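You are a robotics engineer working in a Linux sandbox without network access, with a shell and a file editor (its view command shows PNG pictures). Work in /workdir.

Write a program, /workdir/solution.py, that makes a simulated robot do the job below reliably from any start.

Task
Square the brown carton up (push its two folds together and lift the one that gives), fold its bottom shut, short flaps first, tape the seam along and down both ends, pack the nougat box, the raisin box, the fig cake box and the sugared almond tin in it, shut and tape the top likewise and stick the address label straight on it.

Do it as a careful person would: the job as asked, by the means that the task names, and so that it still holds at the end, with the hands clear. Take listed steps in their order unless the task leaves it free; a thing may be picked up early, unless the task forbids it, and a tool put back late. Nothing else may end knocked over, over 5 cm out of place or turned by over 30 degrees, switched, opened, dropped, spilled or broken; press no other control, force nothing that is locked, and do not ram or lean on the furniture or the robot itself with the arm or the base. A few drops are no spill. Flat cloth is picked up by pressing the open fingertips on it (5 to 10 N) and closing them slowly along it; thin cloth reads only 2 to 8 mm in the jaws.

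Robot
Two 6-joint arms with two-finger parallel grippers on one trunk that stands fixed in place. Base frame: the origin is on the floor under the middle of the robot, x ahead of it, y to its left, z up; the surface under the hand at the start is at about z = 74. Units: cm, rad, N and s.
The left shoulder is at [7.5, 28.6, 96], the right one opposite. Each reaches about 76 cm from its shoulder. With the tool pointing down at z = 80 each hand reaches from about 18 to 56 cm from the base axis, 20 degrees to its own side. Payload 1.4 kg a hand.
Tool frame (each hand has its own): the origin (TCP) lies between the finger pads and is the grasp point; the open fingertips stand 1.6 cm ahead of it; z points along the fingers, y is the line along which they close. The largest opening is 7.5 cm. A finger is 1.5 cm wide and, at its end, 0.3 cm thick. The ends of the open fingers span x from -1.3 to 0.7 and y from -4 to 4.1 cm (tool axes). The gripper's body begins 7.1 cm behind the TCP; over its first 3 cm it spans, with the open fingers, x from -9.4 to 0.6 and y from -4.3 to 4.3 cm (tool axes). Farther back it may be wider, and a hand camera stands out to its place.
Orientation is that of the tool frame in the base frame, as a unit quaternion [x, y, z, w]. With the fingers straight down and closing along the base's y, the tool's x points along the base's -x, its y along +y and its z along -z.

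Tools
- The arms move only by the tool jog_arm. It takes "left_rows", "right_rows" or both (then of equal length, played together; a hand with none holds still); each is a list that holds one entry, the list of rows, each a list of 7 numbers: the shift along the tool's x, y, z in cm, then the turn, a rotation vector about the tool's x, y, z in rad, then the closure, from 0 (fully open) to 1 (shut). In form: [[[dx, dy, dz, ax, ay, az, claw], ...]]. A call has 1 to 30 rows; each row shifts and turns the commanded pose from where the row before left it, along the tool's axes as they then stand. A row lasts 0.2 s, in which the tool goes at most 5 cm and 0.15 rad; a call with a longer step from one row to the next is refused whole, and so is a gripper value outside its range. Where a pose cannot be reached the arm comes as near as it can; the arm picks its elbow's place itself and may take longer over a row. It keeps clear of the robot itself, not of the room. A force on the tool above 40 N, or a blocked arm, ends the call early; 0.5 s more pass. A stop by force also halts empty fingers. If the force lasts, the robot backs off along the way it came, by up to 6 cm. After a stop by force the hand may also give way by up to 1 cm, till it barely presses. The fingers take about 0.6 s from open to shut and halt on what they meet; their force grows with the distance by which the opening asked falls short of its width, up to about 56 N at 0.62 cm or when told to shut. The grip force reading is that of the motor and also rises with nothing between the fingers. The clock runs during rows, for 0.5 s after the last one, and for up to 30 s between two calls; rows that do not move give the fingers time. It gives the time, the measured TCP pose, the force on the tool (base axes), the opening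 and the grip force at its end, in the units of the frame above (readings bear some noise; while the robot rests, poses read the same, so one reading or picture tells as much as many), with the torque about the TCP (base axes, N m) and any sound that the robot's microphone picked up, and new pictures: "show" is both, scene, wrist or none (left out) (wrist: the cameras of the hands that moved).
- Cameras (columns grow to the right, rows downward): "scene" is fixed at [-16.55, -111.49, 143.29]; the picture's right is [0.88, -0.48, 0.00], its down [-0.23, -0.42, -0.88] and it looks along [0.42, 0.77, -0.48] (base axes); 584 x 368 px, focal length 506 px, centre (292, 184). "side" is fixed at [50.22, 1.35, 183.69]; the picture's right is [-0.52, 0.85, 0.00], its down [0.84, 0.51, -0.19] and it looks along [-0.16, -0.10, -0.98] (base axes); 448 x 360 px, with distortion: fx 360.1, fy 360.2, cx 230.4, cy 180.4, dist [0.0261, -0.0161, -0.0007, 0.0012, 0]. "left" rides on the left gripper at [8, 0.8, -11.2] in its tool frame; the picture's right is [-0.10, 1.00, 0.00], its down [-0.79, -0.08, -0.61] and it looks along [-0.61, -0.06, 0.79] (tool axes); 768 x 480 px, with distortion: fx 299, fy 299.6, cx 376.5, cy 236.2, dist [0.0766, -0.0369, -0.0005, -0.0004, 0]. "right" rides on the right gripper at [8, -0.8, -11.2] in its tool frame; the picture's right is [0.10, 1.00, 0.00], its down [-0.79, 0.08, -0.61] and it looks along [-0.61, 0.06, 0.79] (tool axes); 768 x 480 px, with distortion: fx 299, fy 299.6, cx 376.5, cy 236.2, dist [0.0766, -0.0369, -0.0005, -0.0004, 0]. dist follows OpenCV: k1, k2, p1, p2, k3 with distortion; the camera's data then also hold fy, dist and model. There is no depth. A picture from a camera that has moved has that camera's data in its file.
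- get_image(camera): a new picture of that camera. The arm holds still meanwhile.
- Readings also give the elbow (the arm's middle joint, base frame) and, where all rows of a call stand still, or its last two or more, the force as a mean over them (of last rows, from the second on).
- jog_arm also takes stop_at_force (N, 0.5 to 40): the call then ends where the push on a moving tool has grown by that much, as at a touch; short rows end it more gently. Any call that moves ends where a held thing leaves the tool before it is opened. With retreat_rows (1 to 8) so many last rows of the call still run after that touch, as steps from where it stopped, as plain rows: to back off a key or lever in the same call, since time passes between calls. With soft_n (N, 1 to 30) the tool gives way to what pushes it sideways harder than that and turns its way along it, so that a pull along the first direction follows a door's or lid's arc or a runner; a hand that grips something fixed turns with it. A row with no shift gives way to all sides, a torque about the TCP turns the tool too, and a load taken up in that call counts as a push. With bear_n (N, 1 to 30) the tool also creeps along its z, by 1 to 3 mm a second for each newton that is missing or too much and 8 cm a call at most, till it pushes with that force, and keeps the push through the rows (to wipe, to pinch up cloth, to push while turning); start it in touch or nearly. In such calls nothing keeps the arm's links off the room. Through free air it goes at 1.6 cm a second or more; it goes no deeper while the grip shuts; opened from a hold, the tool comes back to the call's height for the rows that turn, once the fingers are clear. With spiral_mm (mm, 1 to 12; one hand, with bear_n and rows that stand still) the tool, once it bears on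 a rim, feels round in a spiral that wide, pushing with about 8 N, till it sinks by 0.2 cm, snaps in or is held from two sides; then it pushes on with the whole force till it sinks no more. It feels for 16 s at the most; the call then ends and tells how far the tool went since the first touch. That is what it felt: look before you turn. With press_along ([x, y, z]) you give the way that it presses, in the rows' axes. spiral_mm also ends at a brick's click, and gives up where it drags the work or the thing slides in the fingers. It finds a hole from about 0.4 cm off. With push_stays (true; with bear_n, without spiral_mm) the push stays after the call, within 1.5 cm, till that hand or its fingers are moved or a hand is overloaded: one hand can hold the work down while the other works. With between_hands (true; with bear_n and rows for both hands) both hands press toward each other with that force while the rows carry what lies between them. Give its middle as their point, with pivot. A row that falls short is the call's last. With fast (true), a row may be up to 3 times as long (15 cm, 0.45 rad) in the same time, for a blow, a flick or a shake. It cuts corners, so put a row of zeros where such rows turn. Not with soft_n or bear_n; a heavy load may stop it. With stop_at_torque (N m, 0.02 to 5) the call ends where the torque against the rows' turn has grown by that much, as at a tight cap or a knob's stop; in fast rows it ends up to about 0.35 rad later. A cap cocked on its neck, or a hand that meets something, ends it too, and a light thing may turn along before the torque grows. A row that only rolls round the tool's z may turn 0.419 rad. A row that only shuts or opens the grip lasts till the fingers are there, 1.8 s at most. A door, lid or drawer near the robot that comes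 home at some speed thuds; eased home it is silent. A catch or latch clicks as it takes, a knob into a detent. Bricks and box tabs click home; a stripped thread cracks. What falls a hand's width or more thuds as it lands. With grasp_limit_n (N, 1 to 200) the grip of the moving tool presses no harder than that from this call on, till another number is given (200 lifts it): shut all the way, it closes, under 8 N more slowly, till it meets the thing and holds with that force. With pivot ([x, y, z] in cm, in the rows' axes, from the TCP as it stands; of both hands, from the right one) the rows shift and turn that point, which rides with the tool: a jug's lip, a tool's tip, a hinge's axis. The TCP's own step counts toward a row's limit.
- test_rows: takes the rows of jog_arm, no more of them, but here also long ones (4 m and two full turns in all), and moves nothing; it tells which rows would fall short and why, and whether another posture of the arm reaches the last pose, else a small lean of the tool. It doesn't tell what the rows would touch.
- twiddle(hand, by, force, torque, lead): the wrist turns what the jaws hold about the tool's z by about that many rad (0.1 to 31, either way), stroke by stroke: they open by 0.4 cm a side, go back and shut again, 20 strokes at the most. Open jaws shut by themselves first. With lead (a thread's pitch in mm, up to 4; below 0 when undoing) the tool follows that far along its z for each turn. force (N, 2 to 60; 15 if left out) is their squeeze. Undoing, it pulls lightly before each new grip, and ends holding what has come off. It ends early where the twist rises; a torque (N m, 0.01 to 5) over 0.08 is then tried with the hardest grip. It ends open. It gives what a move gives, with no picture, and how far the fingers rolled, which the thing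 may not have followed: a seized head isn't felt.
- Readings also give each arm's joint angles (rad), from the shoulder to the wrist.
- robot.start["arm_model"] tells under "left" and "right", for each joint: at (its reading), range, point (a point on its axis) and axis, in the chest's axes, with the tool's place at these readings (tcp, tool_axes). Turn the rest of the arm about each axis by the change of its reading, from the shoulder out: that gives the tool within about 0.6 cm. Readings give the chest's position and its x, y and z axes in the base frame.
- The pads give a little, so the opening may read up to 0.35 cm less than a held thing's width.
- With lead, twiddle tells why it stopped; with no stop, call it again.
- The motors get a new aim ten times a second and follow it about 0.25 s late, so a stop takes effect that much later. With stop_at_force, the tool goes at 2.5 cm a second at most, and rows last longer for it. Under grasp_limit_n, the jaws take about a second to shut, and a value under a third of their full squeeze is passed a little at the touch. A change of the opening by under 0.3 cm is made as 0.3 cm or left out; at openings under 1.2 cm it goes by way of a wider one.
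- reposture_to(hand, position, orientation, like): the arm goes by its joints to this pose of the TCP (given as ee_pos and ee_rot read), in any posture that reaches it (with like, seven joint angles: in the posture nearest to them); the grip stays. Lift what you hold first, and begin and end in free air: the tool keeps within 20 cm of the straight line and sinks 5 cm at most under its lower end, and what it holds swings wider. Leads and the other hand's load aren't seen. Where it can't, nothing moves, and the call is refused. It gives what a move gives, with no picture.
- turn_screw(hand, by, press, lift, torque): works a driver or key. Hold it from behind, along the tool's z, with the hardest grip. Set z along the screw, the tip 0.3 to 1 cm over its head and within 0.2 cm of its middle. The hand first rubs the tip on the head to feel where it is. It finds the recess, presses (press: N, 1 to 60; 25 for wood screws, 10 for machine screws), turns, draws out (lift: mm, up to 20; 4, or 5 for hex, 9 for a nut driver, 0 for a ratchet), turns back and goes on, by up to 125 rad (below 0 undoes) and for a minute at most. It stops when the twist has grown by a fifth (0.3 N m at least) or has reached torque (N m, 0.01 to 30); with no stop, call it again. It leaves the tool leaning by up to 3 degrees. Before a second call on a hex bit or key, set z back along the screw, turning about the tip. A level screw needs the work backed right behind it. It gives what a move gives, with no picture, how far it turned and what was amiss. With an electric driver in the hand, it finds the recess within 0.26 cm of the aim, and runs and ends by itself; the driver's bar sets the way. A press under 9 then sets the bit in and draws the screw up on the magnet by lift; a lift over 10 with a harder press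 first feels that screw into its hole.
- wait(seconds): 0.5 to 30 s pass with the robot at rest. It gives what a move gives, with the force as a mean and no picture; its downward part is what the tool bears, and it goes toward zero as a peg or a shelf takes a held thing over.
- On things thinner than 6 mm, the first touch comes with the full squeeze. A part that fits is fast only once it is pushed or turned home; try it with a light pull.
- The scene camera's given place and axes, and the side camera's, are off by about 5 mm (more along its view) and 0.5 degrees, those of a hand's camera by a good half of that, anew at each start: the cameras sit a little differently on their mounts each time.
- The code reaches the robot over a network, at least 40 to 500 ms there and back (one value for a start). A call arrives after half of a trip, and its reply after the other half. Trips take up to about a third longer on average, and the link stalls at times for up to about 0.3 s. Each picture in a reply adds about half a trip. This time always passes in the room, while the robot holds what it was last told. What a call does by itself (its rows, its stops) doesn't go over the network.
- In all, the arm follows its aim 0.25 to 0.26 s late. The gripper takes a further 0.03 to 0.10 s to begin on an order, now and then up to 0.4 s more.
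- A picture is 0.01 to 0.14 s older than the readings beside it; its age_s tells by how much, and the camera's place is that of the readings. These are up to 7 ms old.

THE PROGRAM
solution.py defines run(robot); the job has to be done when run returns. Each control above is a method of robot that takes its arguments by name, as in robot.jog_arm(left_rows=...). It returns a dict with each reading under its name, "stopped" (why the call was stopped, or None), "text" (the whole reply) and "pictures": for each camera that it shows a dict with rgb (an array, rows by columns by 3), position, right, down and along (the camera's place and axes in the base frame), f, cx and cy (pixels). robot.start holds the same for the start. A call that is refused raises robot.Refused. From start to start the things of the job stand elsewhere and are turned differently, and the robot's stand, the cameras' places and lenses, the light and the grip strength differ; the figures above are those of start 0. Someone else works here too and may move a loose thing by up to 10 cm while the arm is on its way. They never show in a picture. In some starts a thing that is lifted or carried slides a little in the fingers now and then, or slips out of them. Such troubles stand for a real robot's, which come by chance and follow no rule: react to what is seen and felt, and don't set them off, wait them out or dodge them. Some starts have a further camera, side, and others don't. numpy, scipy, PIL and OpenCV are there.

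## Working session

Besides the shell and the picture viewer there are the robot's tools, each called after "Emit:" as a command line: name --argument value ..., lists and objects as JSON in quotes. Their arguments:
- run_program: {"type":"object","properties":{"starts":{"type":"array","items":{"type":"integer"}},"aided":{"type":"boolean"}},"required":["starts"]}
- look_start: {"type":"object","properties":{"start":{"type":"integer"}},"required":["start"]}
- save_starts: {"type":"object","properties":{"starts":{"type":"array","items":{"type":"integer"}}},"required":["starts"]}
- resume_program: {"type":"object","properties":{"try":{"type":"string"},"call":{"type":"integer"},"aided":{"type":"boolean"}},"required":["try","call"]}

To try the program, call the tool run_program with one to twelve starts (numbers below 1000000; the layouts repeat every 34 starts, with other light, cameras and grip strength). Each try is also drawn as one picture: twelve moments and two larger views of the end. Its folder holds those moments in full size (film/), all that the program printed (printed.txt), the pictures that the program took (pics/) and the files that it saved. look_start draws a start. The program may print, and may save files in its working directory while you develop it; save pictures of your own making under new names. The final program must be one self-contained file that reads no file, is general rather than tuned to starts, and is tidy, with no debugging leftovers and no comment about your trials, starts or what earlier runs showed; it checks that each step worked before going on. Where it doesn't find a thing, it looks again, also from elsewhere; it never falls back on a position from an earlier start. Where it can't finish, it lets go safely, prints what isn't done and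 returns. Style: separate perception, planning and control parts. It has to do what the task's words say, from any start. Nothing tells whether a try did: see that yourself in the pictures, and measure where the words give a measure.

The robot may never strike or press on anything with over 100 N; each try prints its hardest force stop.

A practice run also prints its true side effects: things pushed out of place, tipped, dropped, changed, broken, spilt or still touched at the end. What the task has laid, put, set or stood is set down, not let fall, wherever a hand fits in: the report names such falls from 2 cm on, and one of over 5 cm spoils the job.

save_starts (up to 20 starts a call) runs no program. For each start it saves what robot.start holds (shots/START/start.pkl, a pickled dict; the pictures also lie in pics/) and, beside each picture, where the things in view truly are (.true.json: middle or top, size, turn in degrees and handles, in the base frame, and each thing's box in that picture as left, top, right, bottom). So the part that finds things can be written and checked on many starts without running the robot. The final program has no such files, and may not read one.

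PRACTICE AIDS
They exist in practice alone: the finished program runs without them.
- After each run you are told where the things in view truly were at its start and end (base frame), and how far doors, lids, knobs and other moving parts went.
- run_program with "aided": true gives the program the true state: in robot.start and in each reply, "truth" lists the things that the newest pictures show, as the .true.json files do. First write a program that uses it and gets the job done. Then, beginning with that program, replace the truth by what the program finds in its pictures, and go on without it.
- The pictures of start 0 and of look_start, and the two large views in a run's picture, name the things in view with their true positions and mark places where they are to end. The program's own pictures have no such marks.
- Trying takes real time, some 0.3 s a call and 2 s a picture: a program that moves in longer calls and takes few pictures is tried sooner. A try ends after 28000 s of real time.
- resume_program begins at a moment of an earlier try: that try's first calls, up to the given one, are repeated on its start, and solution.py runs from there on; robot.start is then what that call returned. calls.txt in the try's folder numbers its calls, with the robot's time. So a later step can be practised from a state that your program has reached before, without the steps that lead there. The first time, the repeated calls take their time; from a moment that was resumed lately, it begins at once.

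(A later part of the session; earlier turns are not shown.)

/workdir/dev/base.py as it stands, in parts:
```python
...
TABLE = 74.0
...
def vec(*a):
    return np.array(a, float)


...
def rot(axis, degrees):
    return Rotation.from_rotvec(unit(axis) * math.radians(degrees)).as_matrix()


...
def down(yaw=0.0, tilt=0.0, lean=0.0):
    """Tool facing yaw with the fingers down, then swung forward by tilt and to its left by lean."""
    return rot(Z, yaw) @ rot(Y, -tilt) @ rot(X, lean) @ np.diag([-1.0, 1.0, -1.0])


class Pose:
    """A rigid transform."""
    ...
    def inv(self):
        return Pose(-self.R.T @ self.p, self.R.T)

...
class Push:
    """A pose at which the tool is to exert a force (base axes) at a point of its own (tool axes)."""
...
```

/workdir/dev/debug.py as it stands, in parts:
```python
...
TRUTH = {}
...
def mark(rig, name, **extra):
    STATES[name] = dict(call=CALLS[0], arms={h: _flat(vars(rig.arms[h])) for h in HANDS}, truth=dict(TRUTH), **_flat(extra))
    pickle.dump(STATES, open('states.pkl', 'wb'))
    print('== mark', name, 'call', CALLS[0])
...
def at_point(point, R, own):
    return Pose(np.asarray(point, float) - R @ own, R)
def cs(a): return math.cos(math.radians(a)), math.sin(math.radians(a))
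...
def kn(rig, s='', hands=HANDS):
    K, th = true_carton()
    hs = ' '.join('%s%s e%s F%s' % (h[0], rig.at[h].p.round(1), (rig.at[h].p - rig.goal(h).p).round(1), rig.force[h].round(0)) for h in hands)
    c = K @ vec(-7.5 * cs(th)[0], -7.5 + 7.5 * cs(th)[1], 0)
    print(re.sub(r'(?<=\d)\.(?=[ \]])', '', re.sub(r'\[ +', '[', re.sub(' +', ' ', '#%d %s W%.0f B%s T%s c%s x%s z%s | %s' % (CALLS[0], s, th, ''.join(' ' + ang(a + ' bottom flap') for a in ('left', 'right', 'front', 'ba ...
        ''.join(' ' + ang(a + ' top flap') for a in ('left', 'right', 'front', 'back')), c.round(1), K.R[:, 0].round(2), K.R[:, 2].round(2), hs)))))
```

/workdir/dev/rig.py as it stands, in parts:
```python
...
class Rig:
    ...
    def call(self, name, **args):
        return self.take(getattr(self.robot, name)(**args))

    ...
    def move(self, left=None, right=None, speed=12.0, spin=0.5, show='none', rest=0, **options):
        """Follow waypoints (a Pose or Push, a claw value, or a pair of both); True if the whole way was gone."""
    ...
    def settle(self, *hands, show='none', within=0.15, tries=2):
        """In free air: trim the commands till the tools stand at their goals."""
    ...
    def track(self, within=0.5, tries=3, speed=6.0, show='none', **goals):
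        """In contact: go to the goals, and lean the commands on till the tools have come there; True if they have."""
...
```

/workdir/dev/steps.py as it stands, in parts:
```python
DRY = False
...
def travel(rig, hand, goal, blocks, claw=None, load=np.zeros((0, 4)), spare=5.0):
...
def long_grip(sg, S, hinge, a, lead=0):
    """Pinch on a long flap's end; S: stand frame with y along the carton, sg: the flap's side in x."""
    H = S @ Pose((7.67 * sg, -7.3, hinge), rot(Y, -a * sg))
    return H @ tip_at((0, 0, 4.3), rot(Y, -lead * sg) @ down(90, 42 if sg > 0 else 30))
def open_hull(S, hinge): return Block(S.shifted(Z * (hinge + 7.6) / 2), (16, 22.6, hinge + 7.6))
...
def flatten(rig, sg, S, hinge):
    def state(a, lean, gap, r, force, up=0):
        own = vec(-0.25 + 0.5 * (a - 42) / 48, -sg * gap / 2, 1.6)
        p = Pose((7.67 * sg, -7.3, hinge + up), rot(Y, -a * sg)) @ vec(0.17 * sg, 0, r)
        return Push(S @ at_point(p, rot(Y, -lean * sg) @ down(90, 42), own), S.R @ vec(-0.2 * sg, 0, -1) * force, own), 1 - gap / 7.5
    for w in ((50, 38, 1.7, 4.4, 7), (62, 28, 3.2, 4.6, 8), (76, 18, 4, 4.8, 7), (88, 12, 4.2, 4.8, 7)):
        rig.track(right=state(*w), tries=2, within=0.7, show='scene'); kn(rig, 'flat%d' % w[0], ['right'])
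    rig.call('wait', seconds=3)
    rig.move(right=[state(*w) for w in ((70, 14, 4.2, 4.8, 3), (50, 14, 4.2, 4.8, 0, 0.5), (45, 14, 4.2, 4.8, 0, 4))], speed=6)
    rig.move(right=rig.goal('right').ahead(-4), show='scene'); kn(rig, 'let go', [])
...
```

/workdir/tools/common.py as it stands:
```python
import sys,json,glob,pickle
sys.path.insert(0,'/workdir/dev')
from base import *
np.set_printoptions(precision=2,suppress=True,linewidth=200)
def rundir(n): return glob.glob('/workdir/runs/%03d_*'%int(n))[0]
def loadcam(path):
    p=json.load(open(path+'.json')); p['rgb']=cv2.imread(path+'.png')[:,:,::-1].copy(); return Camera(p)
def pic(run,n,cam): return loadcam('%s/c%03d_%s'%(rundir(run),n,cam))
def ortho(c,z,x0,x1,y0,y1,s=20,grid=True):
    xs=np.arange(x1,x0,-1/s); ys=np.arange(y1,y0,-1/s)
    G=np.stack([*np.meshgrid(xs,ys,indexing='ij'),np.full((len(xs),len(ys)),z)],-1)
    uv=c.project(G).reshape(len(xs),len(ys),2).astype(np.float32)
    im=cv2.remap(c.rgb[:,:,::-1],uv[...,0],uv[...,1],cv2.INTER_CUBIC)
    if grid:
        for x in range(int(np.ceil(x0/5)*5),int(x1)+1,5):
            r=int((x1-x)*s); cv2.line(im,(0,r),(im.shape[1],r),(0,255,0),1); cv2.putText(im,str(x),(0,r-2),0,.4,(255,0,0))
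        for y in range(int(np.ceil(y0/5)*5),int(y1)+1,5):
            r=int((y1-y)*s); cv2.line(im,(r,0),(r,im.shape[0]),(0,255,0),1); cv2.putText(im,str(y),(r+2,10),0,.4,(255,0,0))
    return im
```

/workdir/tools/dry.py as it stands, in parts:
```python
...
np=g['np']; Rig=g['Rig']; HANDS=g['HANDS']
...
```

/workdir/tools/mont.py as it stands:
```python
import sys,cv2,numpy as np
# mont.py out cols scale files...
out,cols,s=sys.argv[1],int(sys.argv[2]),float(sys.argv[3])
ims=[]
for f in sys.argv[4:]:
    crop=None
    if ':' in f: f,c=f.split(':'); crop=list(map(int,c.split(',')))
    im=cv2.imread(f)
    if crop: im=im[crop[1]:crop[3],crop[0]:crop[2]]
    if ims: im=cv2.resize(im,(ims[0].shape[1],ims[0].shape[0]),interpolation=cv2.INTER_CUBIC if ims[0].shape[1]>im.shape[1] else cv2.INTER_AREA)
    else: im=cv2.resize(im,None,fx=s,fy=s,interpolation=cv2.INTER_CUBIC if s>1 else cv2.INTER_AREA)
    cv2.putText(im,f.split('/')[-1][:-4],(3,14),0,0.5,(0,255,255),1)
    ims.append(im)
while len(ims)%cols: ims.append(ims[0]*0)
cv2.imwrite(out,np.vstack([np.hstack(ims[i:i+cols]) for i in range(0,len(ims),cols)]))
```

```bash
cd /workdir; cat dev/debug.py; cat tools/mk.py tools/dry.py tools/v.py tools/lg.py tools/env.py
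```

```text
import json, pickle, time, base64, zlib
np.set_printoptions(precision=2, suppress=True, linewidth=200)
LOG = []
TRUTH = {}
_take = Rig.take
_call = Rig.call
CALLS = [0]; STRICT = [True]
def _dtake(self, reply):
    for t in reply.get('truth') or []:
        TRUTH[t['name'].replace('brown carton ', '').replace('brown carton', 'front wall')] = dict(t, t=reply.get('time'), call=CALLS[0])
    return _take(self, reply)
def _dcall(self, name, **args):
    CALLS[0] += 1
    r = _call(self, name, **args)
    LOG.append(dict({k: v for k, v in r.items() if k != 'pictures'}, call=CALLS[0], name=name, args=args, cams={c: {k: v for k, v in p.items() if k != 'rgb'} for c, p in (r.get('pictures') or {}).items()}))
    for k, v in r.items():
        if 'out of reach' in k: print('!! #%d' % CALLS[0], k[:5], str(v)[:110])
    if r.get('stopped'): print('!! #%d' % CALLS[0], r['stopped'][:130])
    bad = [float(m) for m in re.findall(r'short by ([\d.]+) cm', r.get('text', ''))]
    if STRICT[0] and name == 'jog_arm' and (r.get('stopped') or bad):
        STRICT[0] = False; _dcall(self, 'get_image', camera='scene'); kn(self, 'abort'); raise SystemExit
    for c, p in (r.get('pictures') or {}).items():
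        cv2.imwrite('c%03d_%s.png' % (CALLS[0], c), p['rgb'][:, :, ::-1])
        json.dump({k: np.asarray(v).tolist() for k, v in p.items() if k != 'rgb'}, open('c%03d_%s.json' % (CALLS[0], c), 'w'))
    return r
Rig.take = _dtake
Rig.call = _dcall
def ang(n):
    t = TRUTH.get(n)
    return '  ? ' if t is None else ('%4.0f' % t['now'] + ('' if t['call'] == CALLS[0] else '~'))
def note(rig, s='', hands=HANDS):
    f = TRUTH.get('front wall', {}) if TRUTH.get('front wall', {}).get('call') == CALLS[0] else {}
    hs = ' '.join('%s%s e%s F%s' % (h[0], rig.at[h].p.round(1), (rig.at[h].p - rig.goal(h).p).round(1), rig.force[h].round(0)) for h in hands)
    print('#%d %s W%s B%s T%s %s | %s %s' % (CALLS[0], s, ang('left wall'), ''.join(ang(a + ' bottom flap') for a in ('left', 'right', 'front', 'back')),
        ''.join(ang(a + ' top flap') for a in ('left', 'right', 'front', 'back')), ('C%s y%s t%s' % (f.get('centre'), f.get('yaw'), f.get('tilt')) if f else 'L%s' % TRUTH.get('left wall', {}).get('centre')), hs, ''))
def dump():
    pickle.dump(LOG, open('log.pkl', 'wb'))
STATES = {}
def _flat(v):
    if isinstance(v, Pose): return ('POSE', v.p, v.R)
    if isinstance(v, dict): return {k: _flat(x) for k, x in v.items()}
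    if isinstance(v, list): return [_flat(x) for x in v]
    return v
def _unflat(v):
    if isinstance(v, tuple) and len(v) == 3 and isinstance(v[0], str) and v[0] == 'POSE': return Pose(v[1], v[2])
    if isinstance(v, dict): return {k: _unflat(x) for k, x in v.items()}
    if isinstance(v, list): return [_unflat(x) for x in v]
    return v
def mark(rig, name, **extra):
    STATES[name] = dict(call=CALLS[0], arms={h: _flat(vars(rig.arms[h])) for h in HANDS}, truth=dict(TRUTH), **_flat(extra))
    pickle.dump(STATES, open('states.pkl', 'wb'))
    print('== mark', name, 'call', CALLS[0])
def restore(rig):
    if not RESUME: return None
    s = pickle.loads(zlib.decompress(base64.b64decode(RESUME)))
    s = _unflat(s)
    for h in HANDS: vars(rig.arms[h]).update(s['arms'][h])
    CALLS[0] = s['call']
    for k, v in s['truth'].items(): TRUTH.setdefault(k, v)
    return s
def run(robot):
    rig = Rig(robot)
    try:
        experiment(rig, restore(rig))
    except SystemExit:
        pass
    except Exception:
        import traceback; traceback.print_exc()
    dump()
def at_point(point, R, own):
    return Pose(np.asarray(point, float) - R @ own, R)
def cs(a): return math.cos(math.radians(a)), math.sin(math.radians(a))
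def grip(gam, u=-19.5, flip=0):
    z = vec(math.sin(math.radians(gam)), 0, -math.cos(math.radians(gam)))
    return Pose((u, 4.4, -0.6), aim(z, vec(1, 0, 1) * (1 if flip else -1)))
def gun(p, psi, phi):
    s = vec(*cs(psi), 0); c, sn = cs(phi); u = -s * sn - Z * c; w = np.cross(Z, s)
    return Pose(p, np.column_stack([u, np.cross(w, u), w]))
def eye_pose(eye, target, off=12, hint=None):
    """tool pose with the camera at eye and the target `off` degrees from tool z"""
    d = unit(np.asarray(target, float) - eye)
    R = aim(d, -Z if hint is None else hint) @ rot(Y, off)
    return Pose(np.asarray(eye, float) - R @ vec(8, 0, -11.2), R)
def true_parts(fresh=True):
    T = {k: v for k, v in TRUTH.items() if not fresh or v['call'] == CALLS[0]}
    th = next((T[k]['now'] for k in ('left wall', 'right wall') if k in T), TRUTH['left wall']['now'])
    d = vec(-cs(th)[0], cs(th)[1], 0); n = vec(cs(th)[1], cs(th)[0], 0)
    mid = {'front': (vec(0, -7.5, 0), -Y), 'back': (vec(0, -7.5, 0) + 15 * d, Y), 'left': (vec(11, -7.5, 0) + 7.5 * d, n), 'right': (vec(-11, -7.5, 0) + 7.5 * d, -n)}
    a, b = [], []
    for w, (c, out) in mid.items():
        if w + ' wall' in T: a.append(c); b.append(T[w + ' wall']['centre'])
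        for end, sg in (('bottom', -1), ('top', 1)):
            t = T.get('%s %s flap' % (w, end))
            if t:
                co, si = cs(t['now'])
                a.append(c + Z * sg * ((4.8 if w in ('front', 'back') else 4.4) + 3.75 * co) - out * 3.75 * si); b.append(t['centre'])
    return np.array(a), np.array(b, float), th
def true_carton():
    """Frame K of the front wall and the wall angle."""
    a, b, th = true_parts()
    if len(a) < 4: a, b, th = true_parts(False)
    R = Rotation.align_vectors(b - b.mean(0), a - a.mean(0))[0].as_matrix()
    return Pose(b.mean(0) - R @ a.mean(0), R), th
def true_flat():
    """Frame F (on the table under fold B, at the bottom hinge)."""
    K, th = true_carton()
    p = K @ vec(-11, -7.5, -4.8)
    return Pose((p[0], p[1], TABLE), rot(Z, heading(K.R[:, 2])))
def kn(rig, s='', hands=HANDS):
    K, th = true_carton()
    hs = ' '.join('%s%s e%s F%s' % (h[0], rig.at[h].p.round(1), (rig.at[h].p - rig.goal(h).p).round(1), rig.force[h].round(0)) for h in hands)
    c = K @ vec(-7.5 * cs(th)[0], -7.5 + 7.5 * cs(th)[1], 0)
    print(re.sub(r'(?<=\d)\.(?=[ \]])', '', re.sub(r'\[ +', '[', re.sub(' +', ' ', '#%d %s W%.0f B%s T%s c%s x%s z%s | %s' % (CALLS[0], s, th, ''.join(' ' + ang(a + ' bottom flap') for a in ('left', 'right', 'front', 'back')),
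        ''.join(' ' + ang(a + ' top flap') for a in ('left', 'right', 'front', 'back')), c.round(1), K.R[:, 0].round(2), K.R[:, 2].round(2), hs)))))
#!/usr/bin/env python3
# mk.py exp.py [run mark] -> solution.py
import sys,pickle,base64,zlib,glob
src=''.join(open(f).read() for f in ['dev/base.py','dev/plan.py','dev/rig.py','dev/debug.py','dev/steps.py'])
res=''
if len(sys.argv)>2:
    d=glob.glob('runs/%03d_*'%int(sys.argv[2]))[0]
    s=pickle.load(open(d+'/states.pkl','rb'))[sys.argv[3]]
    res=base64.b64encode(zlib.compress(pickle.dumps(s))).decode(); print('resume',d,s['call'])
open('solution.py','w').write(src+'\nRESUME = %r\n'%res+open(sys.argv[1]).read())
#!/usr/bin/env python3
# dry.py [start]: kinematic dry run of solution.py (no contact); observe() returns the expected pose
import sys,pickle,os,json,glob
start=int(sys.argv[1]) if len(sys.argv)>1 else 8
src=open('/workdir/solution.py').read(); os.makedirs('/tmp/dry',exist_ok=True); os.chdir('/tmp/dry')
g={'DRY':True}; exec(compile(src,'solution.py','exec'),g); g['DRY']=True
np=g['np']; Rig=g['Rig']; HANDS=g['HANDS']
class R:
    def wait(self,seconds): T[0]+=seconds; return {}
r=R(); r.start=pickle.load(open(f'/workdir/shots/{start}/start.pkl','rb'))
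r.start['truth']=[t for f in glob.glob(f'/workdir/shots/{start}/pics/*.true.json') for t in (lambda j:j if isinstance(j,list) else j['things'])(json.load(open(f)))]
T=[0.0]
def where():
    f=sys._getframe(2); o=[]
    while f and len(o)<2:
        if f.f_code.co_name not in('move','<genexpr>','settle','travel','play'): o.append('%s:%d'%(f.f_code.co_name,f.f_lineno))
        f=f.f_back
    return ' '.join(o)
def play(self,plans,show,options):
    g['CALLS'][0]+=1; n=len(next(iter(plans.values()))); T[0]+=.2*n+.8
    for h,p in plans.items():
        ms=[g['solve_arm'](h,s[3])[:2] for s in p]; q,m=min(ms,key=lambda a:a[1])
        tr=min((g['TRUNK'].distance(c)-rr).min() for c,rr in (g['arm_balls'](h,a[0],np.array([[-4.4,0,-10,7.]])) for a in ms))
        if m<0.06 or tr<0: print('DRY #%d'%g['CALLS'][0],where(),h,'margin %.2f'%m,q,'trunk %.1f'%tr)
    ap=min(g['arms_apart'](*[plans[h][i][3] if h in plans else self.arms[h].cmd for h in HANDS]) for i in range(n))
    if ap<2.5: print('DRY #%d'%g['CALLS'][0],where(),'apart %.1f'%ap)
    for h,p in plans.items():
        a=self.arms[h]; a.goal,a.torque,a.claw,a.cmd,a.drift,a.trim=p[-1]; a.at=self.at[h]=a.goal; self.gap[h]=7.5*(1-a.claw)
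    return True
Rig.play=play
Rig.feel=lambda self,hand,way,reach,*a,**k: (self.move(**{hand:self.goal(hand).shifted(g['unit'](way)*reach/2)}),self.goal(hand))[1]
Rig.skim=Rig.feel
Rig.look=lambda self,n: None
g['kn']=g['note']=lambda *a,**k: None
_restore=g['restore']
def restore(rig):
    s=_restore(rig)
    if s:
        g['TRUTH'].update(s['truth'])
    for h in HANDS: rig.at[h]=rig.arms[h].goal; rig.gap[h]=7.5*(1-rig.arms[h].claw)
    return s
g['restore']=restore
g['run'](r); print('dry time %.0f s, calls %d'%(T[0],g['CALLS'][0]))
#!/usr/bin/env python3
# v.py run cols scale spec...   spec: 12s (scene) 12l 12r 12d (side), optional :x0,y0,x1,y1 ; 'S','D','L','R' = all of that camera; fN = film frame
import sys,glob,os,subprocess
d=glob.glob('/workdir/runs/%03d_*'%int(sys.argv[1]))[0]
N={'s':'scene','l':'left','r':'right','d':'side'}; fs=[]
for a in sys.argv[4:]:
    a,_,c=a.partition(':'); c=':'+c if c else ''
    if a in 'SDLR': fs+=[f+c for f in sorted(glob.glob(d+'/c*_%s.png'%N[a.lower()]))]
    elif a[0]=='f': fs+=[f+c for f in sorted(glob.glob(d+'/film/%s*.png'%('%02d'%int(a[1:]) if a[1:] else '')))]
    else: fs.append(d+'/c%03d_%s.png'%(int(a[:-1]),N[a[-1]])+c)
if os.path.exists('/workdir/view/a.png'): os.remove('/workdir/view/a.png')
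subprocess.run(['python3','/workdir/tools/mont.py','/workdir/view/a.png',sys.argv[2],sys.argv[3]]+fs)
import sys; sys.path.insert(0,'/workdir/tools')
from common import *
L=pickle.load(open(rundir(sys.argv[1])+'/log.pkl','rb')); a,b=map(int,sys.argv[2].split('-'))
for r in L:
    if a<=r['call']<=b and 'left_ee_pos' in r:
        o=[]
        for h in HANDS:
            if h[0] in sys.argv[3]:
                P=Pose(r[h+'_ee_pos'],Rotation.from_quat(r[h+'_ee_rot']).as_matrix())
                o.append('tip%s F%s T%s'%((P@TIP).round(2),np.round(r[h+'_contact_force']),np.round(r[h+'_torque'],1))+(' q%s'%np.round(r[h+'_joint angles'],2) if 'q' in sys.argv[3] else ''))
        print(r['call'],*o)
src=''.join(open('/workdir/dev/'+f).read() for f in ['base.py','plan.py','rig.py','debug.py','steps.py'])
exec(src)
```

```bash
cd /workdir; python3 tools/v.py 60 3 2 105s:200,80,480,300 107s:200,80,480,300 108s:200,80,480,300 110s:200,80,480,300 112s:200,80,480,300 117s:200,80,480,300; ls runs/060_start42
```

```text
c093_scene.json
c093_scene.png
c098_scene.json
c098_scene.png
c099_scene.json
c099_scene.png
c105_left.json
c105_left.png
c105_scene.json
c105_scene.png
c106_scene.json
c106_scene.png
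c107_scene.json
c107_scene.png
c109_scene.json
c109_scene.png
c110_scene.json
c110_scene.png
c111_scene.json
c111_scene.png
c112_scene.json
c112_scene.png
c113_scene.json
c113_scene.png
c114_scene.json
c114_scene.png
c117_scene.json
c117_scene.png
calls.txt
film
film.png
log.pkl
pics
printed.txt
solution.py
states.pkl[ WARN:0@0.022] global loadsave.cpp:275 findDecoder imread_('/workdir/runs/060_start42/c108_scene.png'): can't open/read file: check file path/integrity
Traceback (most recent call last):
  File "/workdir/tools/mont.py", line 9, in <module>
    if crop: im=im[crop[1]:crop[3],crop[0]:crop[2]]
                ~~^^^^^^^^^^^^^^^^^^^^^^^^^^^^^^^^^
TypeError: 'NoneType' object is not subscriptable
```

View /workdir/view/a.png

```text
The path /workdir/view/a.png does not exist. Please provide a valid path.
```

```bash
cd /workdir; python3 tools/v.py 60 3 2 105s:160,80,440,300 107s:160,80,440,300 109s:160,80,440,300 110s:160,80,440,300 112s:160,80,440,300 117s:160,80,440,300
```

```text
(no output)
```

View /workdir/view/a.png

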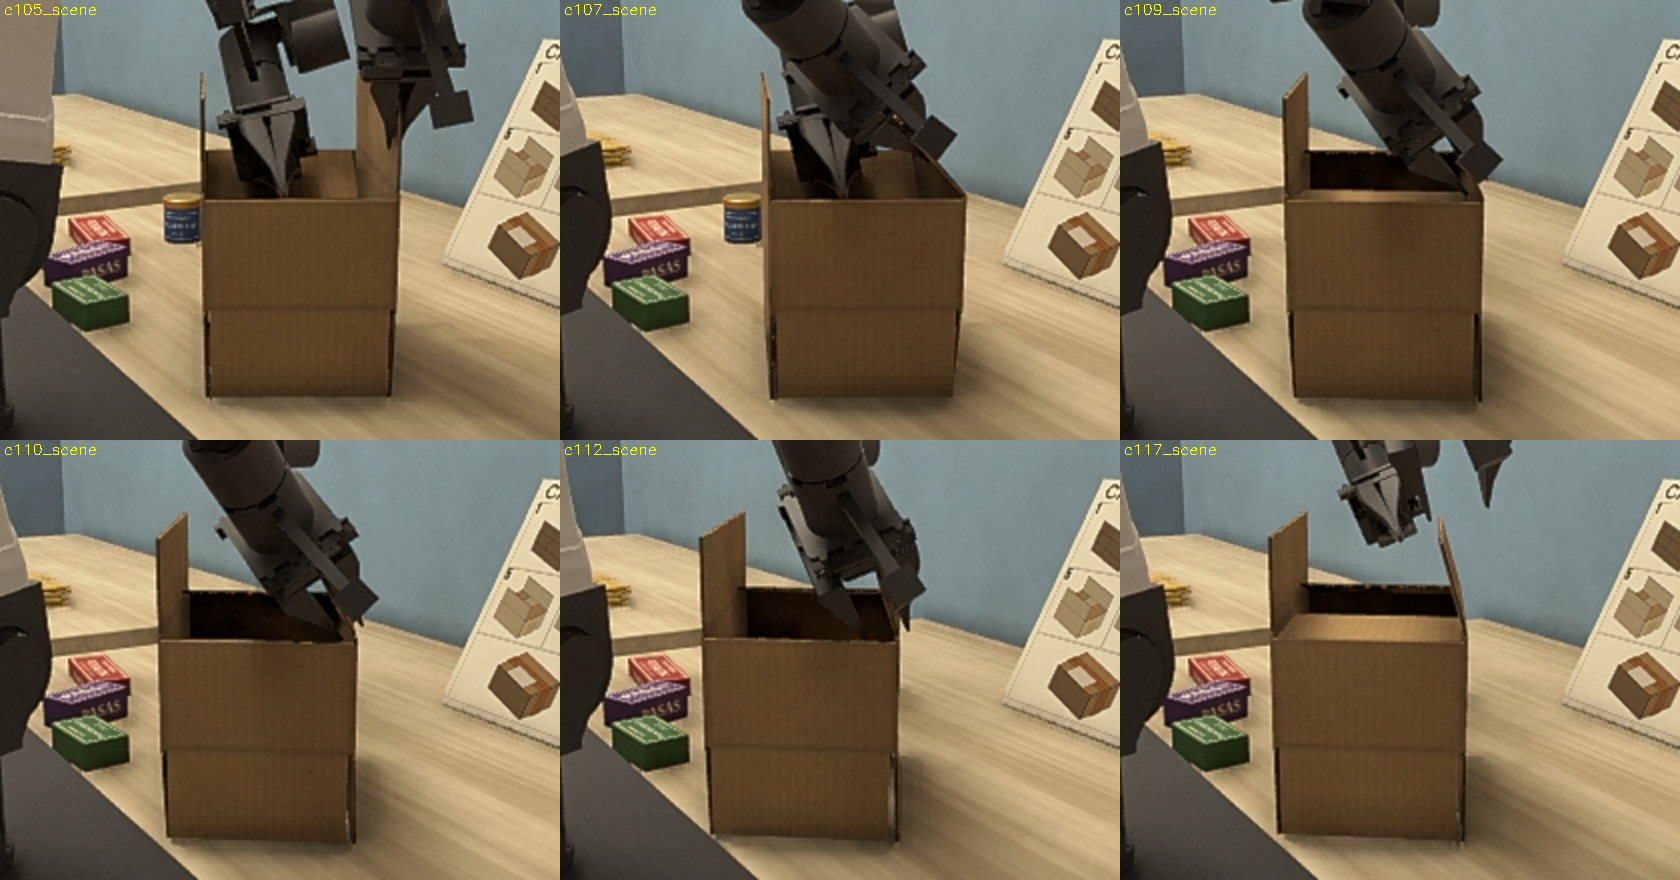

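```bash
cd /workdir
cat >> dev/steps.py <<'E'
def near_push(N, hinge, a, f=0, out=0, up=0, r=5.8, y=1.0):
    c, sn = cs(a); own = vec(-1 + 1.5 * np.clip((a - 30) / 30, 0, 1), 0, 1.6)
    p = vec(-(7.67 + out - r * sn + 0.2 * c), y, hinge + up + r * c + 0.2 * sn)
    return Push(N @ at_point(p, rot(X, -15) @ down(0, 45 - 0.25 * max(a - 30, 0)), own), N.R @ vec(c, 0, -sn) * f, own)
def near_fold(rig, M, hinge):
    travel(rig, 'left', near_push(M, hinge, 0, 0, 3.5).pose, [open_hull(M, hinge)], 0.3); rig.settle('left')
    rig.move(left=near_push(M, hinge, 0), speed=4)
    for a, far in ((12, 46), (25, 46), (42, 42), (60, 33), (75, 33), (88, 33)):
        f = 7.5 * np.interp(a, (0, 15, 35, 70), (0, 1, 1, 0.8))
        P = long_grip(1, M, hinge, far, 4)
        back = Push(P, M.R @ vec(-f * cs(a)[0], 0, -2.5), P.inv() @ (M @ vec(6, -2, hinge + 2)))
        rig.track(left=near_push(M, hinge, a, f), right=back, within=0.7, show='scene'); kn(rig, 'near%d' % a)
    mark(rig, 'near', stage=2.9)
E
python3 - <<'E'
s=open('/workdir/dev/steps.py').read()
s=s.replace("for w in ((50, 38, 1.7, 4.4, 7), (62, 28, 3.2, 4.6, 8),","for w in ((45, 38, 0.2, 4.4, 0), (52, 36, 1.7, 4.4, 7), (62, 28, 3.2, 4.6, 8),")
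s=s.replace("""    rig.call('wait', seconds=3)
    rig.move(right=[state(*w) for w in ((70""","""    rig.call('wait', seconds=3); mark(rig, 'shut', stage=2.95)
    rig.move(right=[state(*w) for w in ((70""")
open('/workdir/dev/steps.py','w').write(s)
E
cp dev/exp.py dev/exp_chain.py
cat > dev/exp.py <<'E'
def experiment(rig, s):
    M = Pose((42, -6, TABLE), rot(Z, -27)); hinge = 17.15
    near_fold(rig, M, hinge)
    flatten(rig, 1, M, hinge)
    rig.move(left=[near_push(M, hinge, 70, 3), near_push(M, hinge, 48, 0, 0, 0.5), near_push(M, hinge, 40, 0, 2, 4)], speed=6, show='scene'); kn(rig, 'free'); mark(rig, 'longs', stage=5)
E
python3 tools/mk.py dev/exp.py 60 bent; python3 tools/dry.py
```

```text
resume runs/060_start42 108
== mark near call 117
== mark shut call 123
== mark longs call 126
dry time 39 s, calls 126
```

Emit:
resume_program --try "060_start42" --call 108 --aided true

```text
start 42: the program ran to its end; ended at 275 s after 16 calls; force stops 0; side effects: pc carton back bottom is still touched; pc carton front bottom is still touched; picture: runs/061_start42/film.png
truly, at the start (base frame, cm): brown carton middle [44.7, -4.5, 74.2], turned -90.0 degrees; nougat box middle [39.6, 37.1, 75.2], turned -98.0 degrees; brown carton inside top [40.5, -4.5, 81.8], turned -90.0 degrees; raisin box middle [32.9, 23.4, 75.8], turned 22.0 degrees; fig cake box middle [29.1, 12.1, 75.5], turned 95.0 degrees; sugared almond tin middle [50.3, 34.2, 76.9], turned -42.0 degrees; address label middle [55.2, 23.0, 81.5], turned -90.0 degrees; brown carton front bottom flap middle [36.1, -4.5, 74.2], turned to 0.0 degrees (shut 90.0, open 0.0); brown carton left bottom flap middle [36.5, -1.0, 74.8], turned to 0.0 degrees (shut 90.0, open 0.0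); brown carton back bottom flap middle [36.1, -19.5, 75.1], turned to 0.0 degrees (shut 90.0, open 0.0); brown carton left wall middle [44.7, -1.0, 74.8], turned to 2.0 degrees (shut 90.0, open 0.0); brown carton right bottom flap middle [36.5, -23.0, 74.4], turned to -0.0 degrees (shut 90.0, open 0.0); brown carton back wall middle [44.7, -19.5, 75.1], turned to 178.0 degrees (shut 90.0, open 0.0); brown carton right wall middle [44.7, -23.0, 74.4], turned to 2.0 degrees (shut 90.0, open 0.0); label feeder middle [57.8, 23.0, 77.7], turned -90.0 degrees; brown carton left top flap middle [52.9, -1.0, 74.8], turned to 0.0 degrees (shut 90.0, open 0.0)
truly, at the end (base frame, cm): brown carton middle [42.0, -4.1, 86.5], turned -135.0 degrees; nougat box middle [39.6, 37.1, 75.2], turned -98.0 degrees; brown carton inside top [47.1, -9.3, 91.3], turned -135.0 degrees; raisin box middle [32.9, 23.4, 75.8], turned 22.0 degrees; fig cake box middle [29.1, 12.1, 75.5], turned 95.0 degrees; sugared almond tin middle [50.3, 34.2, 76.9], turned -42.0 degrees; address label middle [55.2, 23.0, 81.5], turned -90.0 degrees; brown carton front bottom flap middle [41.6, -3.9, 95.1], turned to 4.6 degrees (shut 90.0, open 0.0); brown carton right bottom flap middle [42.0, -14.3, 91.8], turned to 84.6 degrees (shut 90.0, open 0.0); brown carton back bottom flap middle [50.8, -12.4, 95.1], turned to 42.8 degrees (shut 90.0, open 0.0); brown carton right wall middle [39.7, -17.3, 86.9], turned to 91.5 degrees (shut 90.0, open 0.0); brown carton back wall middle [53.1, -14.6, 87.7], turned to 88.5 degrees (shut 90.0, open 0.0); brown carton left bottom flap middle [52.5, -4.0, 91.8], turned to 87.9 degrees (shut 90.0, open 0.0); brown carton front top flap middle [42.6, -4.5, 77.9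], turned to 1.4 degrees (shut 90.0, open 0.0); brown carton right top flap middle [40.2, -17.6, 78.7], turned to -0.0 degrees (shut 90.0, open 0.0); brown carton left wall middle [55.4, -1.4, 87.3], turned to 91.5 degrees (shut 90.0, open 0.0)
truly, parts that move: brown carton front bottom flap turns from 90 (shut) to 0 (open) degrees: 0 at the start, 0 to 4.6 on the way, 4.6 at the end; brown carton left bottom flap turns from 90 (shut) to 0 (open) degrees: 0 at the start, 0 to 132.7 on the way, 87.9 at the end; brown carton back bottom flap turns from 90 (shut) to 0 (open) degrees: 0 at the start, 0 to 49.2 on the way, 42.8 at the end; brown carton left wall turns from 90 (shut) to 0 (open) degrees: 2 at the start, 2 to 92.4 on the way, 91.5 at the end; brown carton right bottom flap turns from 90 (shut) to 0 (open) degrees: -0 at the start, -0 to 131.8 on the way, 84.6 at the end; brown carton back wall turns from 90 (shut) to 0 (open) degrees: 178 at the start, 87.6 to 178 on the way, 88.5 at the end; brown carton right wall turns from 90 (shut) to 0 (open) degrees: 2 at the start, 2 to 92.4 on the way, 91.5 at the end; brown carton left top flap turns from 90 (shut) to 0 (open) degrees: 0 at the start, 0 to 0 on the way, -0 at the end
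#116 near12 W90 B 86 87 1 48 T -0~ -0 -3 5~ c[42.8 -6.3 86.6] x[0.47 0.88 0 ] z[0.02 -0.01 -1 ] | l[35 -1.2 97.1] e[0 -0.1 -0.1] F[-5 3 -0] r[41.8 -14.9 95.5] e[0.3 0.5 0.7] F[4 -4 16]
#119 near25 W92 B 89 85 1 48 T -0~ -0 -8 5~ c[43.7 -7.1 86.8] x[0.53 0.85 0.02] z[0.04 -0 -1 ] | l[35.7 -1.8 96.6] e[-0.4 -0 -0.3] F[-8 2 -1] r[41.8 -15.5 95 ] e[0.3 -0.1 0.2] F[4 -5 24]
#122 near42 W92 B 89 85 0 49 T -0~ -0 -3 5~ c[44.7 -8.7 86.4] x[0.65 0.76 -0 ] z[-0 0 -1] | l[37.6 -2.1 96.4] e[-0.3 0.4 -0 ] F[-12 6 4] r[41.9 -16.6 94.9] e[0.2 -1.1 -0.1] F[8 -9 12]
!! #123 stopped in row 4 (right hand): the arm was blocked; the commanded pose is now the measured one
#124 abort W92 B 88 85 4 43 T -0~ -0 1 5~ c[47.5 -9.3 87.1] x[0.7 0.71 0.01] z[0.06 -0.04 -1 ] | l[38.9 -1.6 94.5] e[1.1 0.8 -2 ] F[-1 0 0] r[44 -17.6 96.7] e[2.3 -2.1 1.6] F[2 -1 0]
```

```bash
cd /workdir; python3 tools/v.py 61 3 2 116s:160,60,440,300 119s:160,60,440,300 122s:160,60,440,300; python3 tools/lg.py 61 110-124 lr
```

```text
110 tip[31.64  0.35 96.31] F[ 0. -1.  1.] T[ 0.  0. -0.] tip[ 43.21 -14.67  94.99] F[-2.  1.  5.] T[ 0.   0.2 -0. ]
111 tip[31.65  0.36 96.31] F[ 0. -0. -0.] T[-0.  0. -0.] tip[ 43.21 -14.67  94.99] F[-0.  1.  5.] T[0.  0.3 0. ]
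112 tip[31.7   0.28 96.43] F[-0.  1. -1.] T[-0.  0. -0.] tip[ 43.21 -14.67  94.99] F[-1.  0.  5.] T[-0.   0.2  0. ]
113 tip[35.14 -1.5  96.17] F[-1.  2. -1.] T[-0.  0.  0.] tip[ 43.21 -14.68  94.99] F[-0. -0.  5.] T[0.1 0.2 0.1]
114 tip[36.04 -1.84 95.48] F[-6.  3. -1.] T[ 0.   0.1 -0. ] tip[ 43.1  -14.24  94.73] F[ 3. -4. 14.] T[0.3 1.9 0.1]
115 tip[36.09 -1.91 95.92] F[-6.  4. -1.] T[ 0.   0.  -0.1] tip[ 43.14 -14.17  94.88] F[ 4. -4. 16.] T[ 0.2  2.2 -0.1]
116 tip[36.   -2.04 96.18] F[-5.  3. -0.] T[ 0.   0.  -0.1] tip[ 43.08 -14.05  94.94] F[ 4. -4. 16.] T[ 0.3  2.1 -0.1]
117 tip[36.36 -2.14 95.59] F[-7.  3.  0.] T[-0.  -0.1 -0.2] tip[ 43.04 -14.07  95.05] F[ 4. -3. 16.] T[ 0.4  2.3 -0.4]
118 tip[36.75 -2.56 95.62] F[-7.  4. -1.] T[-0.1 -0.2 -0.1] tip[ 43.23 -14.58  94.94] F[ 4. -4. 19.] T[ 0.5  2.8 -0.3]
119 tip[36.69 -2.56 95.64] F[-8.  2. -1.] T[-0.  -0.3 -0.2] tip[ 43.1  -14.66  94.55] F[ 4. -5. 24.] T[ 0.4  3.7 -0.3]
120 tip[37.5  -3.11 95.58] F[-8.  5.  3.] T[-0.2 -0.3 -0.2] tip[ 43.53 -15.63  94.6 ] F[ 7. -2.  8.] T[ 0.2  0.7 -0.6]
121 tip[38.   -3.22 95.49] F[-11.   6.   4.] T[-0.3 -0.4 -0.3] tip[ 43.55 -15.89  94.56] F[ 9. -5. 10.] T[ 0.2  1.1 -0.7]
122 tip[38.39 -2.87 95.29] F[-12.   6.   4.] T[-0.4 -0.4 -0.3] tip[ 43.32 -15.86  94.48] F[ 8. -9. 12.] T[ 0.6  1.5 -0.2]
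123 tip[39.58 -2.33 93.19] F[-1.  0.  0.] T[-0.  -0.1 -0.1] tip[ 45.44 -16.96  96.17] F[ 2. -1.  0.] T[-0.   0.1 -0.3]
```

View /workdir/view/a.png

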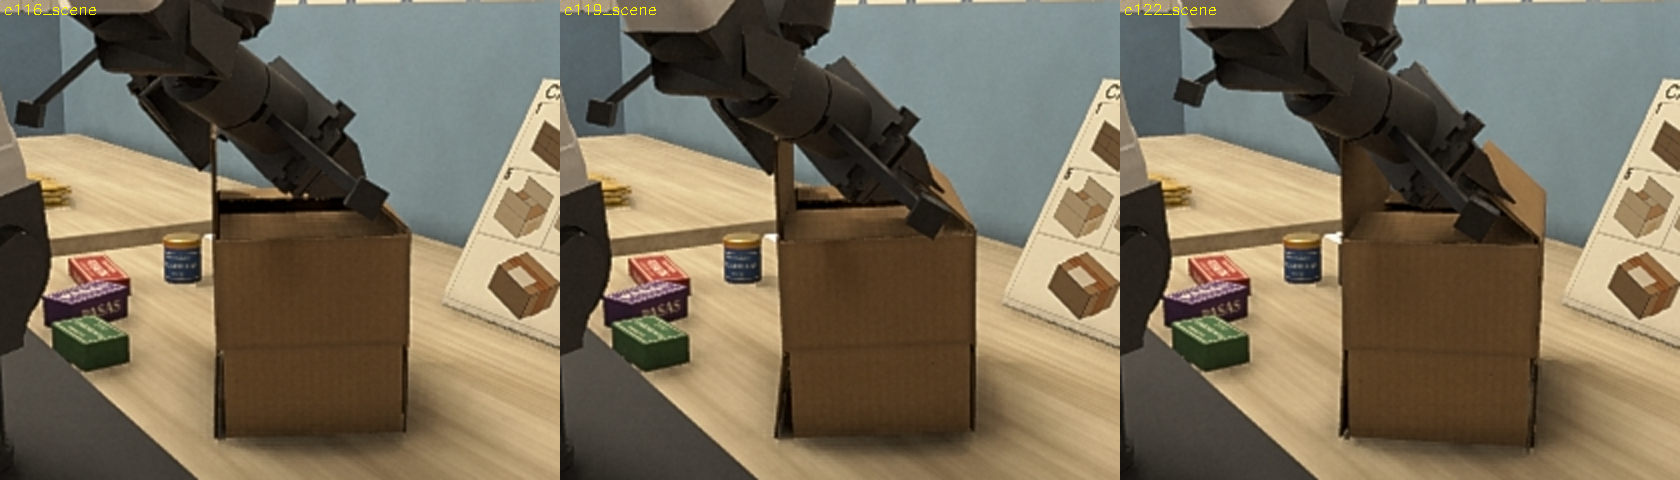

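```bash
cd /workdir
cat > dev/exp.py <<'E'
def far_push(S, hinge, a, lean, gap, r, force, up=0, fx=None, y=-7.3):
    own = vec(-0.25 + 0.5 * (a - 42) / 48, -gap / 2, 1.6)
    p = Pose((7.67, y, hinge + up), rot(Y, -a)) @ vec(0.17, 0, r)
    f = vec(-cs(a)[0], 0, -cs(a)[1]) * force if fx is None else vec(-fx, 0, -force)
    return Push(S @ at_point(p, rot(Y, -lean) @ down(90, 42), own), S.R @ f, own), 1 - gap / 7.5
def experiment(rig, s):
    M = Pose((42, -6, TABLE), rot(Z, -27)); hinge = 17.15
    W = lambda out, f=0, up=-7: Push(near_push(M, hinge, 0, 0, out, up, y=-3).pose, M.R @ X * f)
    travel(rig, 'left', W(3).pose, [open_hull(M, hinge)], 0.3); rig.settle('left')
    rig.move(left=W(0, 1), speed=4, rest=1); kn(rig, 'backed')
    for w in ((46, 38, 0.3, 4.4, 6), (50, 33, 1.5, 4.5, 9), (56, 27, 2.6, 4.6, 9), (66, 20, 3.6, 4.7, 8), (78, 16, 4.2, 4.8, 7), (89, 10, 4.2, 4.8, 8)):
        rig.track(left=W(0, 0.8 * w[4] * cs(w[0])[0]), right=far_push(M, hinge, *w), tries=2, within=0.7, show='scene'); kn(rig, 'flat%d' % w[0])
    assert DRY or TRUTH['back bottom flap']['now'] > 70
    rig.move(right=[far_push(M, hinge, 89, *w) for w in ((8, 3, 4.8, 8), (4, 1.5, 4.8, 8), (0, 0, 4.8, 9), (-8, 0, 4.8, 11))], rest=1, speed=4); mark(rig, 'flat')
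    rig.move(left=[W(2.5), W(2.5, 0, 0), W(0, 0, 0)], speed=8)
    for a in (12, 25, 42, 60, 75, 88):
        f = 7.5 * np.interp(a, (0, 15, 35, 70), (0, 1, 1, 0.8))
        rig.track(left=near_push(M, hinge, a, f, y=-2), right=far_push(M, hinge, 89, -8, 0, 4.8, 11, fx=0.6 * f * cs(a)[0]), within=0.7, tries=2, show='scene'); kn(rig, 'near%d' % a)
    rig.call('wait', seconds=3); mark(rig, 'shut')
    rig.move(left=[near_push(M, hinge, *w, y=-2) for w in ((70, 3), (50, 0, 0, 0.5), (45, 0, 2, 4))],
             right=[far_push(M, hinge, *w) for w in ((70, -8, 0, 4.8, 3), (50, -8, 0, 4.8, 0, 0.5), (45, -8, 0, 4.8, 0, 5))], speed=6, show='scene'); kn(rig, 'free'); mark(rig, 'longs', stage=5)
E
python3 tools/mk.py dev/exp.py 60 bent; python3 tools/dry.py
```

```text
resume runs/060_start42 108
== mark flat call 118
== mark shut call 126
== mark longs call 127
dry time 42 s, calls 127
```

Emit:
resume_program --try "060_start42" --call 108 --aided true

```text
start 42: the program ran to its end; ended at 264 s after 10 calls; force stops 0; side effects: pc carton back bottom is still touched; pc carton front bottom is still touched; picture: runs/062_start42/film.png
truly, at the start (base frame, cm): brown carton middle [44.7, -4.5, 74.2], turned -90.0 degrees; nougat box middle [39.6, 37.1, 75.2], turned -98.0 degrees; brown carton inside top [40.5, -4.5, 81.8], turned -90.0 degrees; raisin box middle [32.9, 23.4, 75.8], turned 22.0 degrees; fig cake box middle [29.1, 12.1, 75.5], turned 95.0 degrees; sugared almond tin middle [50.3, 34.2, 76.9], turned -42.0 degrees; address label middle [55.2, 23.0, 81.5], turned -90.0 degrees; brown carton front bottom flap middle [36.1, -4.5, 74.2], turned to 0.0 degrees (shut 90.0, open 0.0); brown carton left bottom flap middle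 [36.5, -1.0, 74.8], turned to 0.0 degrees (shut 90.0, open 0.0); brown carton back bottom flap middle [36.1, -19.5, 75.1], turned to 0.0 degrees (shut 90.0, open 0.0); brown carton left wall middle [44.7, -1.0, 74.8], turned to 2.0 degrees (shut 90.0, open 0.0); brown carton right bottom flap middle [36.5, -23.0, 74.4], turned to -0.0 degrees (shut 90.0, open 0.0); brown carton back wall middle [44.7, -19.5, 75.1], turned to 178.0 degrees (shut 90.0, open 0.0); brown carton right wall middle [44.7, -23.0, 74.4], turned to 2.0 degrees (shut 90.0, open 0.0); label feeder middle [57.8, 23.0, 77.7], turned -90.0 degrees; brown carton left top flap middle [52.9, -1.0, 74.8], turned to 0.0 degrees (shut 90.0, open 0.0)
truly, at the end (base frame, cm): brown carton middle [35.9, -1.8, 86.4], turned -122.0 degrees; nougat box middle [39.6, 37.1, 75.2], turned -98.0 degrees; brown carton inside top [42.4, -5.9, 90.6], turned -122.0 degrees; raisin box middle [32.9, 23.4, 75.8], turned 22.0 degrees; fig cake box middle [29.1, 12.1, 75.5], turned 95.0 degrees; sugared almond tin middle [50.3, 34.2, 76.9], turned -42.0 degrees; address label middle [55.2, 23.0, 81.5], turned -90.0 degrees; brown carton right bottom flap middle [38.4, -12.3, 91.1], turned to 85.5 degrees (shut 90.0, open 0.0); brown carton front bottom flap middle [36.0, -1.9, 95.0], turned to 2.2 degrees (shut 90.0, open 0.0); brown carton back bottom flap middle [47.4, -9.4, 94.7], turned to 23.1 degrees (shut 90.0, open 0.0); brown carton right wall middle [36.4, -15.5, 86.4], turned to 88.7 degrees (shut 90.0, open 0.0); brown carton back wall middle [48.7, -10.2, 86.4], turned to 91.2 degrees (shut 90.0, open 0.0); brown carton front top flap middle [35.9, -1.8, 77.8], turned to 0.9 degrees (shut 90.0, open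 0.0); brown carton left bottom flap middle [46.2, 0.3, 91.5], turned to 80.1 degrees (shut 90.0, open 0.0); brown carton right top flap middle [36.3, -15.5, 78.2], turned to -0.0 degrees (shut 90.0, open 0.0); brown carton left wall middle [48.2, 3.5, 86.4], turned to 88.7 degrees (shut 90.0, open 0.0)
truly, parts that move: brown carton front bottom flap turns from 90 (shut) to 0 (open) degrees: 0 at the start, 0 to 5 on the way, 2.2 at the end; brown carton left bottom flap turns from 90 (shut) to 0 (open) degrees: 0 at the start, 0 to 83.8 on the way, 80.1 at the end; brown carton back bottom flap turns from 90 (shut) to 0 (open) degrees: 0 at the start, 0 to 43 on the way, 23.1 at the end; brown carton left wall turns from 90 (shut) to 0 (open) degrees: 2 at the start, 2 to 88.7 on the way, 88.7 at the end; brown carton right bottom flap turns from 90 (shut) to 0 (open) degrees: -0 at the start, -0 to 88.6 on the way, 85.5 at the end; brown carton back wall turns from 90 (shut) to 0 (open) degrees: 178 at the start, 91.2 to 178 on the way, 91.2 at the end; brown carton right wall turns from 90 (shut) to 0 (open) degrees: 2 at the start, 2 to 88.8 on the way, 88.7 at the end; brown carton left top flap turns from 90 (shut) to 0 (open) degrees: 0 at the start, 0 to 0 on the way, 0 at the end
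#112 backed W88 B 84 88 3 43 T -0~ -0 -0 5~ c[42.6 -6.6 86.4] x[0.47 0.88 -0 ] z[-0 -0 -1] | l[32.2 -4.2 90.6] e[0.2 -0.1 0.3] F[-3 2 -1] r[42 -15.9 95.7] e[0.2 -0.4 0.5] F[1 1 3]
#114 flat46 W88 B 84 88 5 40 T -0~ -0 0 5~ c[42.6 -6.4 86.4] x[0.5 0.87 0 ] z[-0 0 -1] | l[32.6 -4.4 90.8] e[0.6 -0.2 0.4] F[-2 1 -1] r[42.1 -15.5 95.4] e[0.5 -0.2 0.4] F[2 -3 8]
#116 flat50 W88 B 84 88 5 41 T -0~ -0 3 5~ c[42.3 -6.2 86.4] x[0.5 0.87 -0 ] z[-0 0 -1] | l[32.3 -4.4 90.4] e[0.2 -0.2 0.1] F[0 0 0] r[41.2 -14.9 94.8] e[0.3 0.1 0.1] F[4 -4 11]
!! #117 stopped in row 3 (right hand): the arm was blocked (hand on something outside); the commanded pose is now the measured one
#118 abort W89 B 80 86 2 23 T -0~ -0 1 5~ c[42.3 -6 86.4] x[0.53 0.85 -0 ] z[-0 0 -1] | l[31.8 -4.2 90.2] e[-0.2 0 -0.1] F[-1 1 1] r[42.2 -14.9 96.3] e[1.3 0.1 1.6] F[1 -1 2]
```

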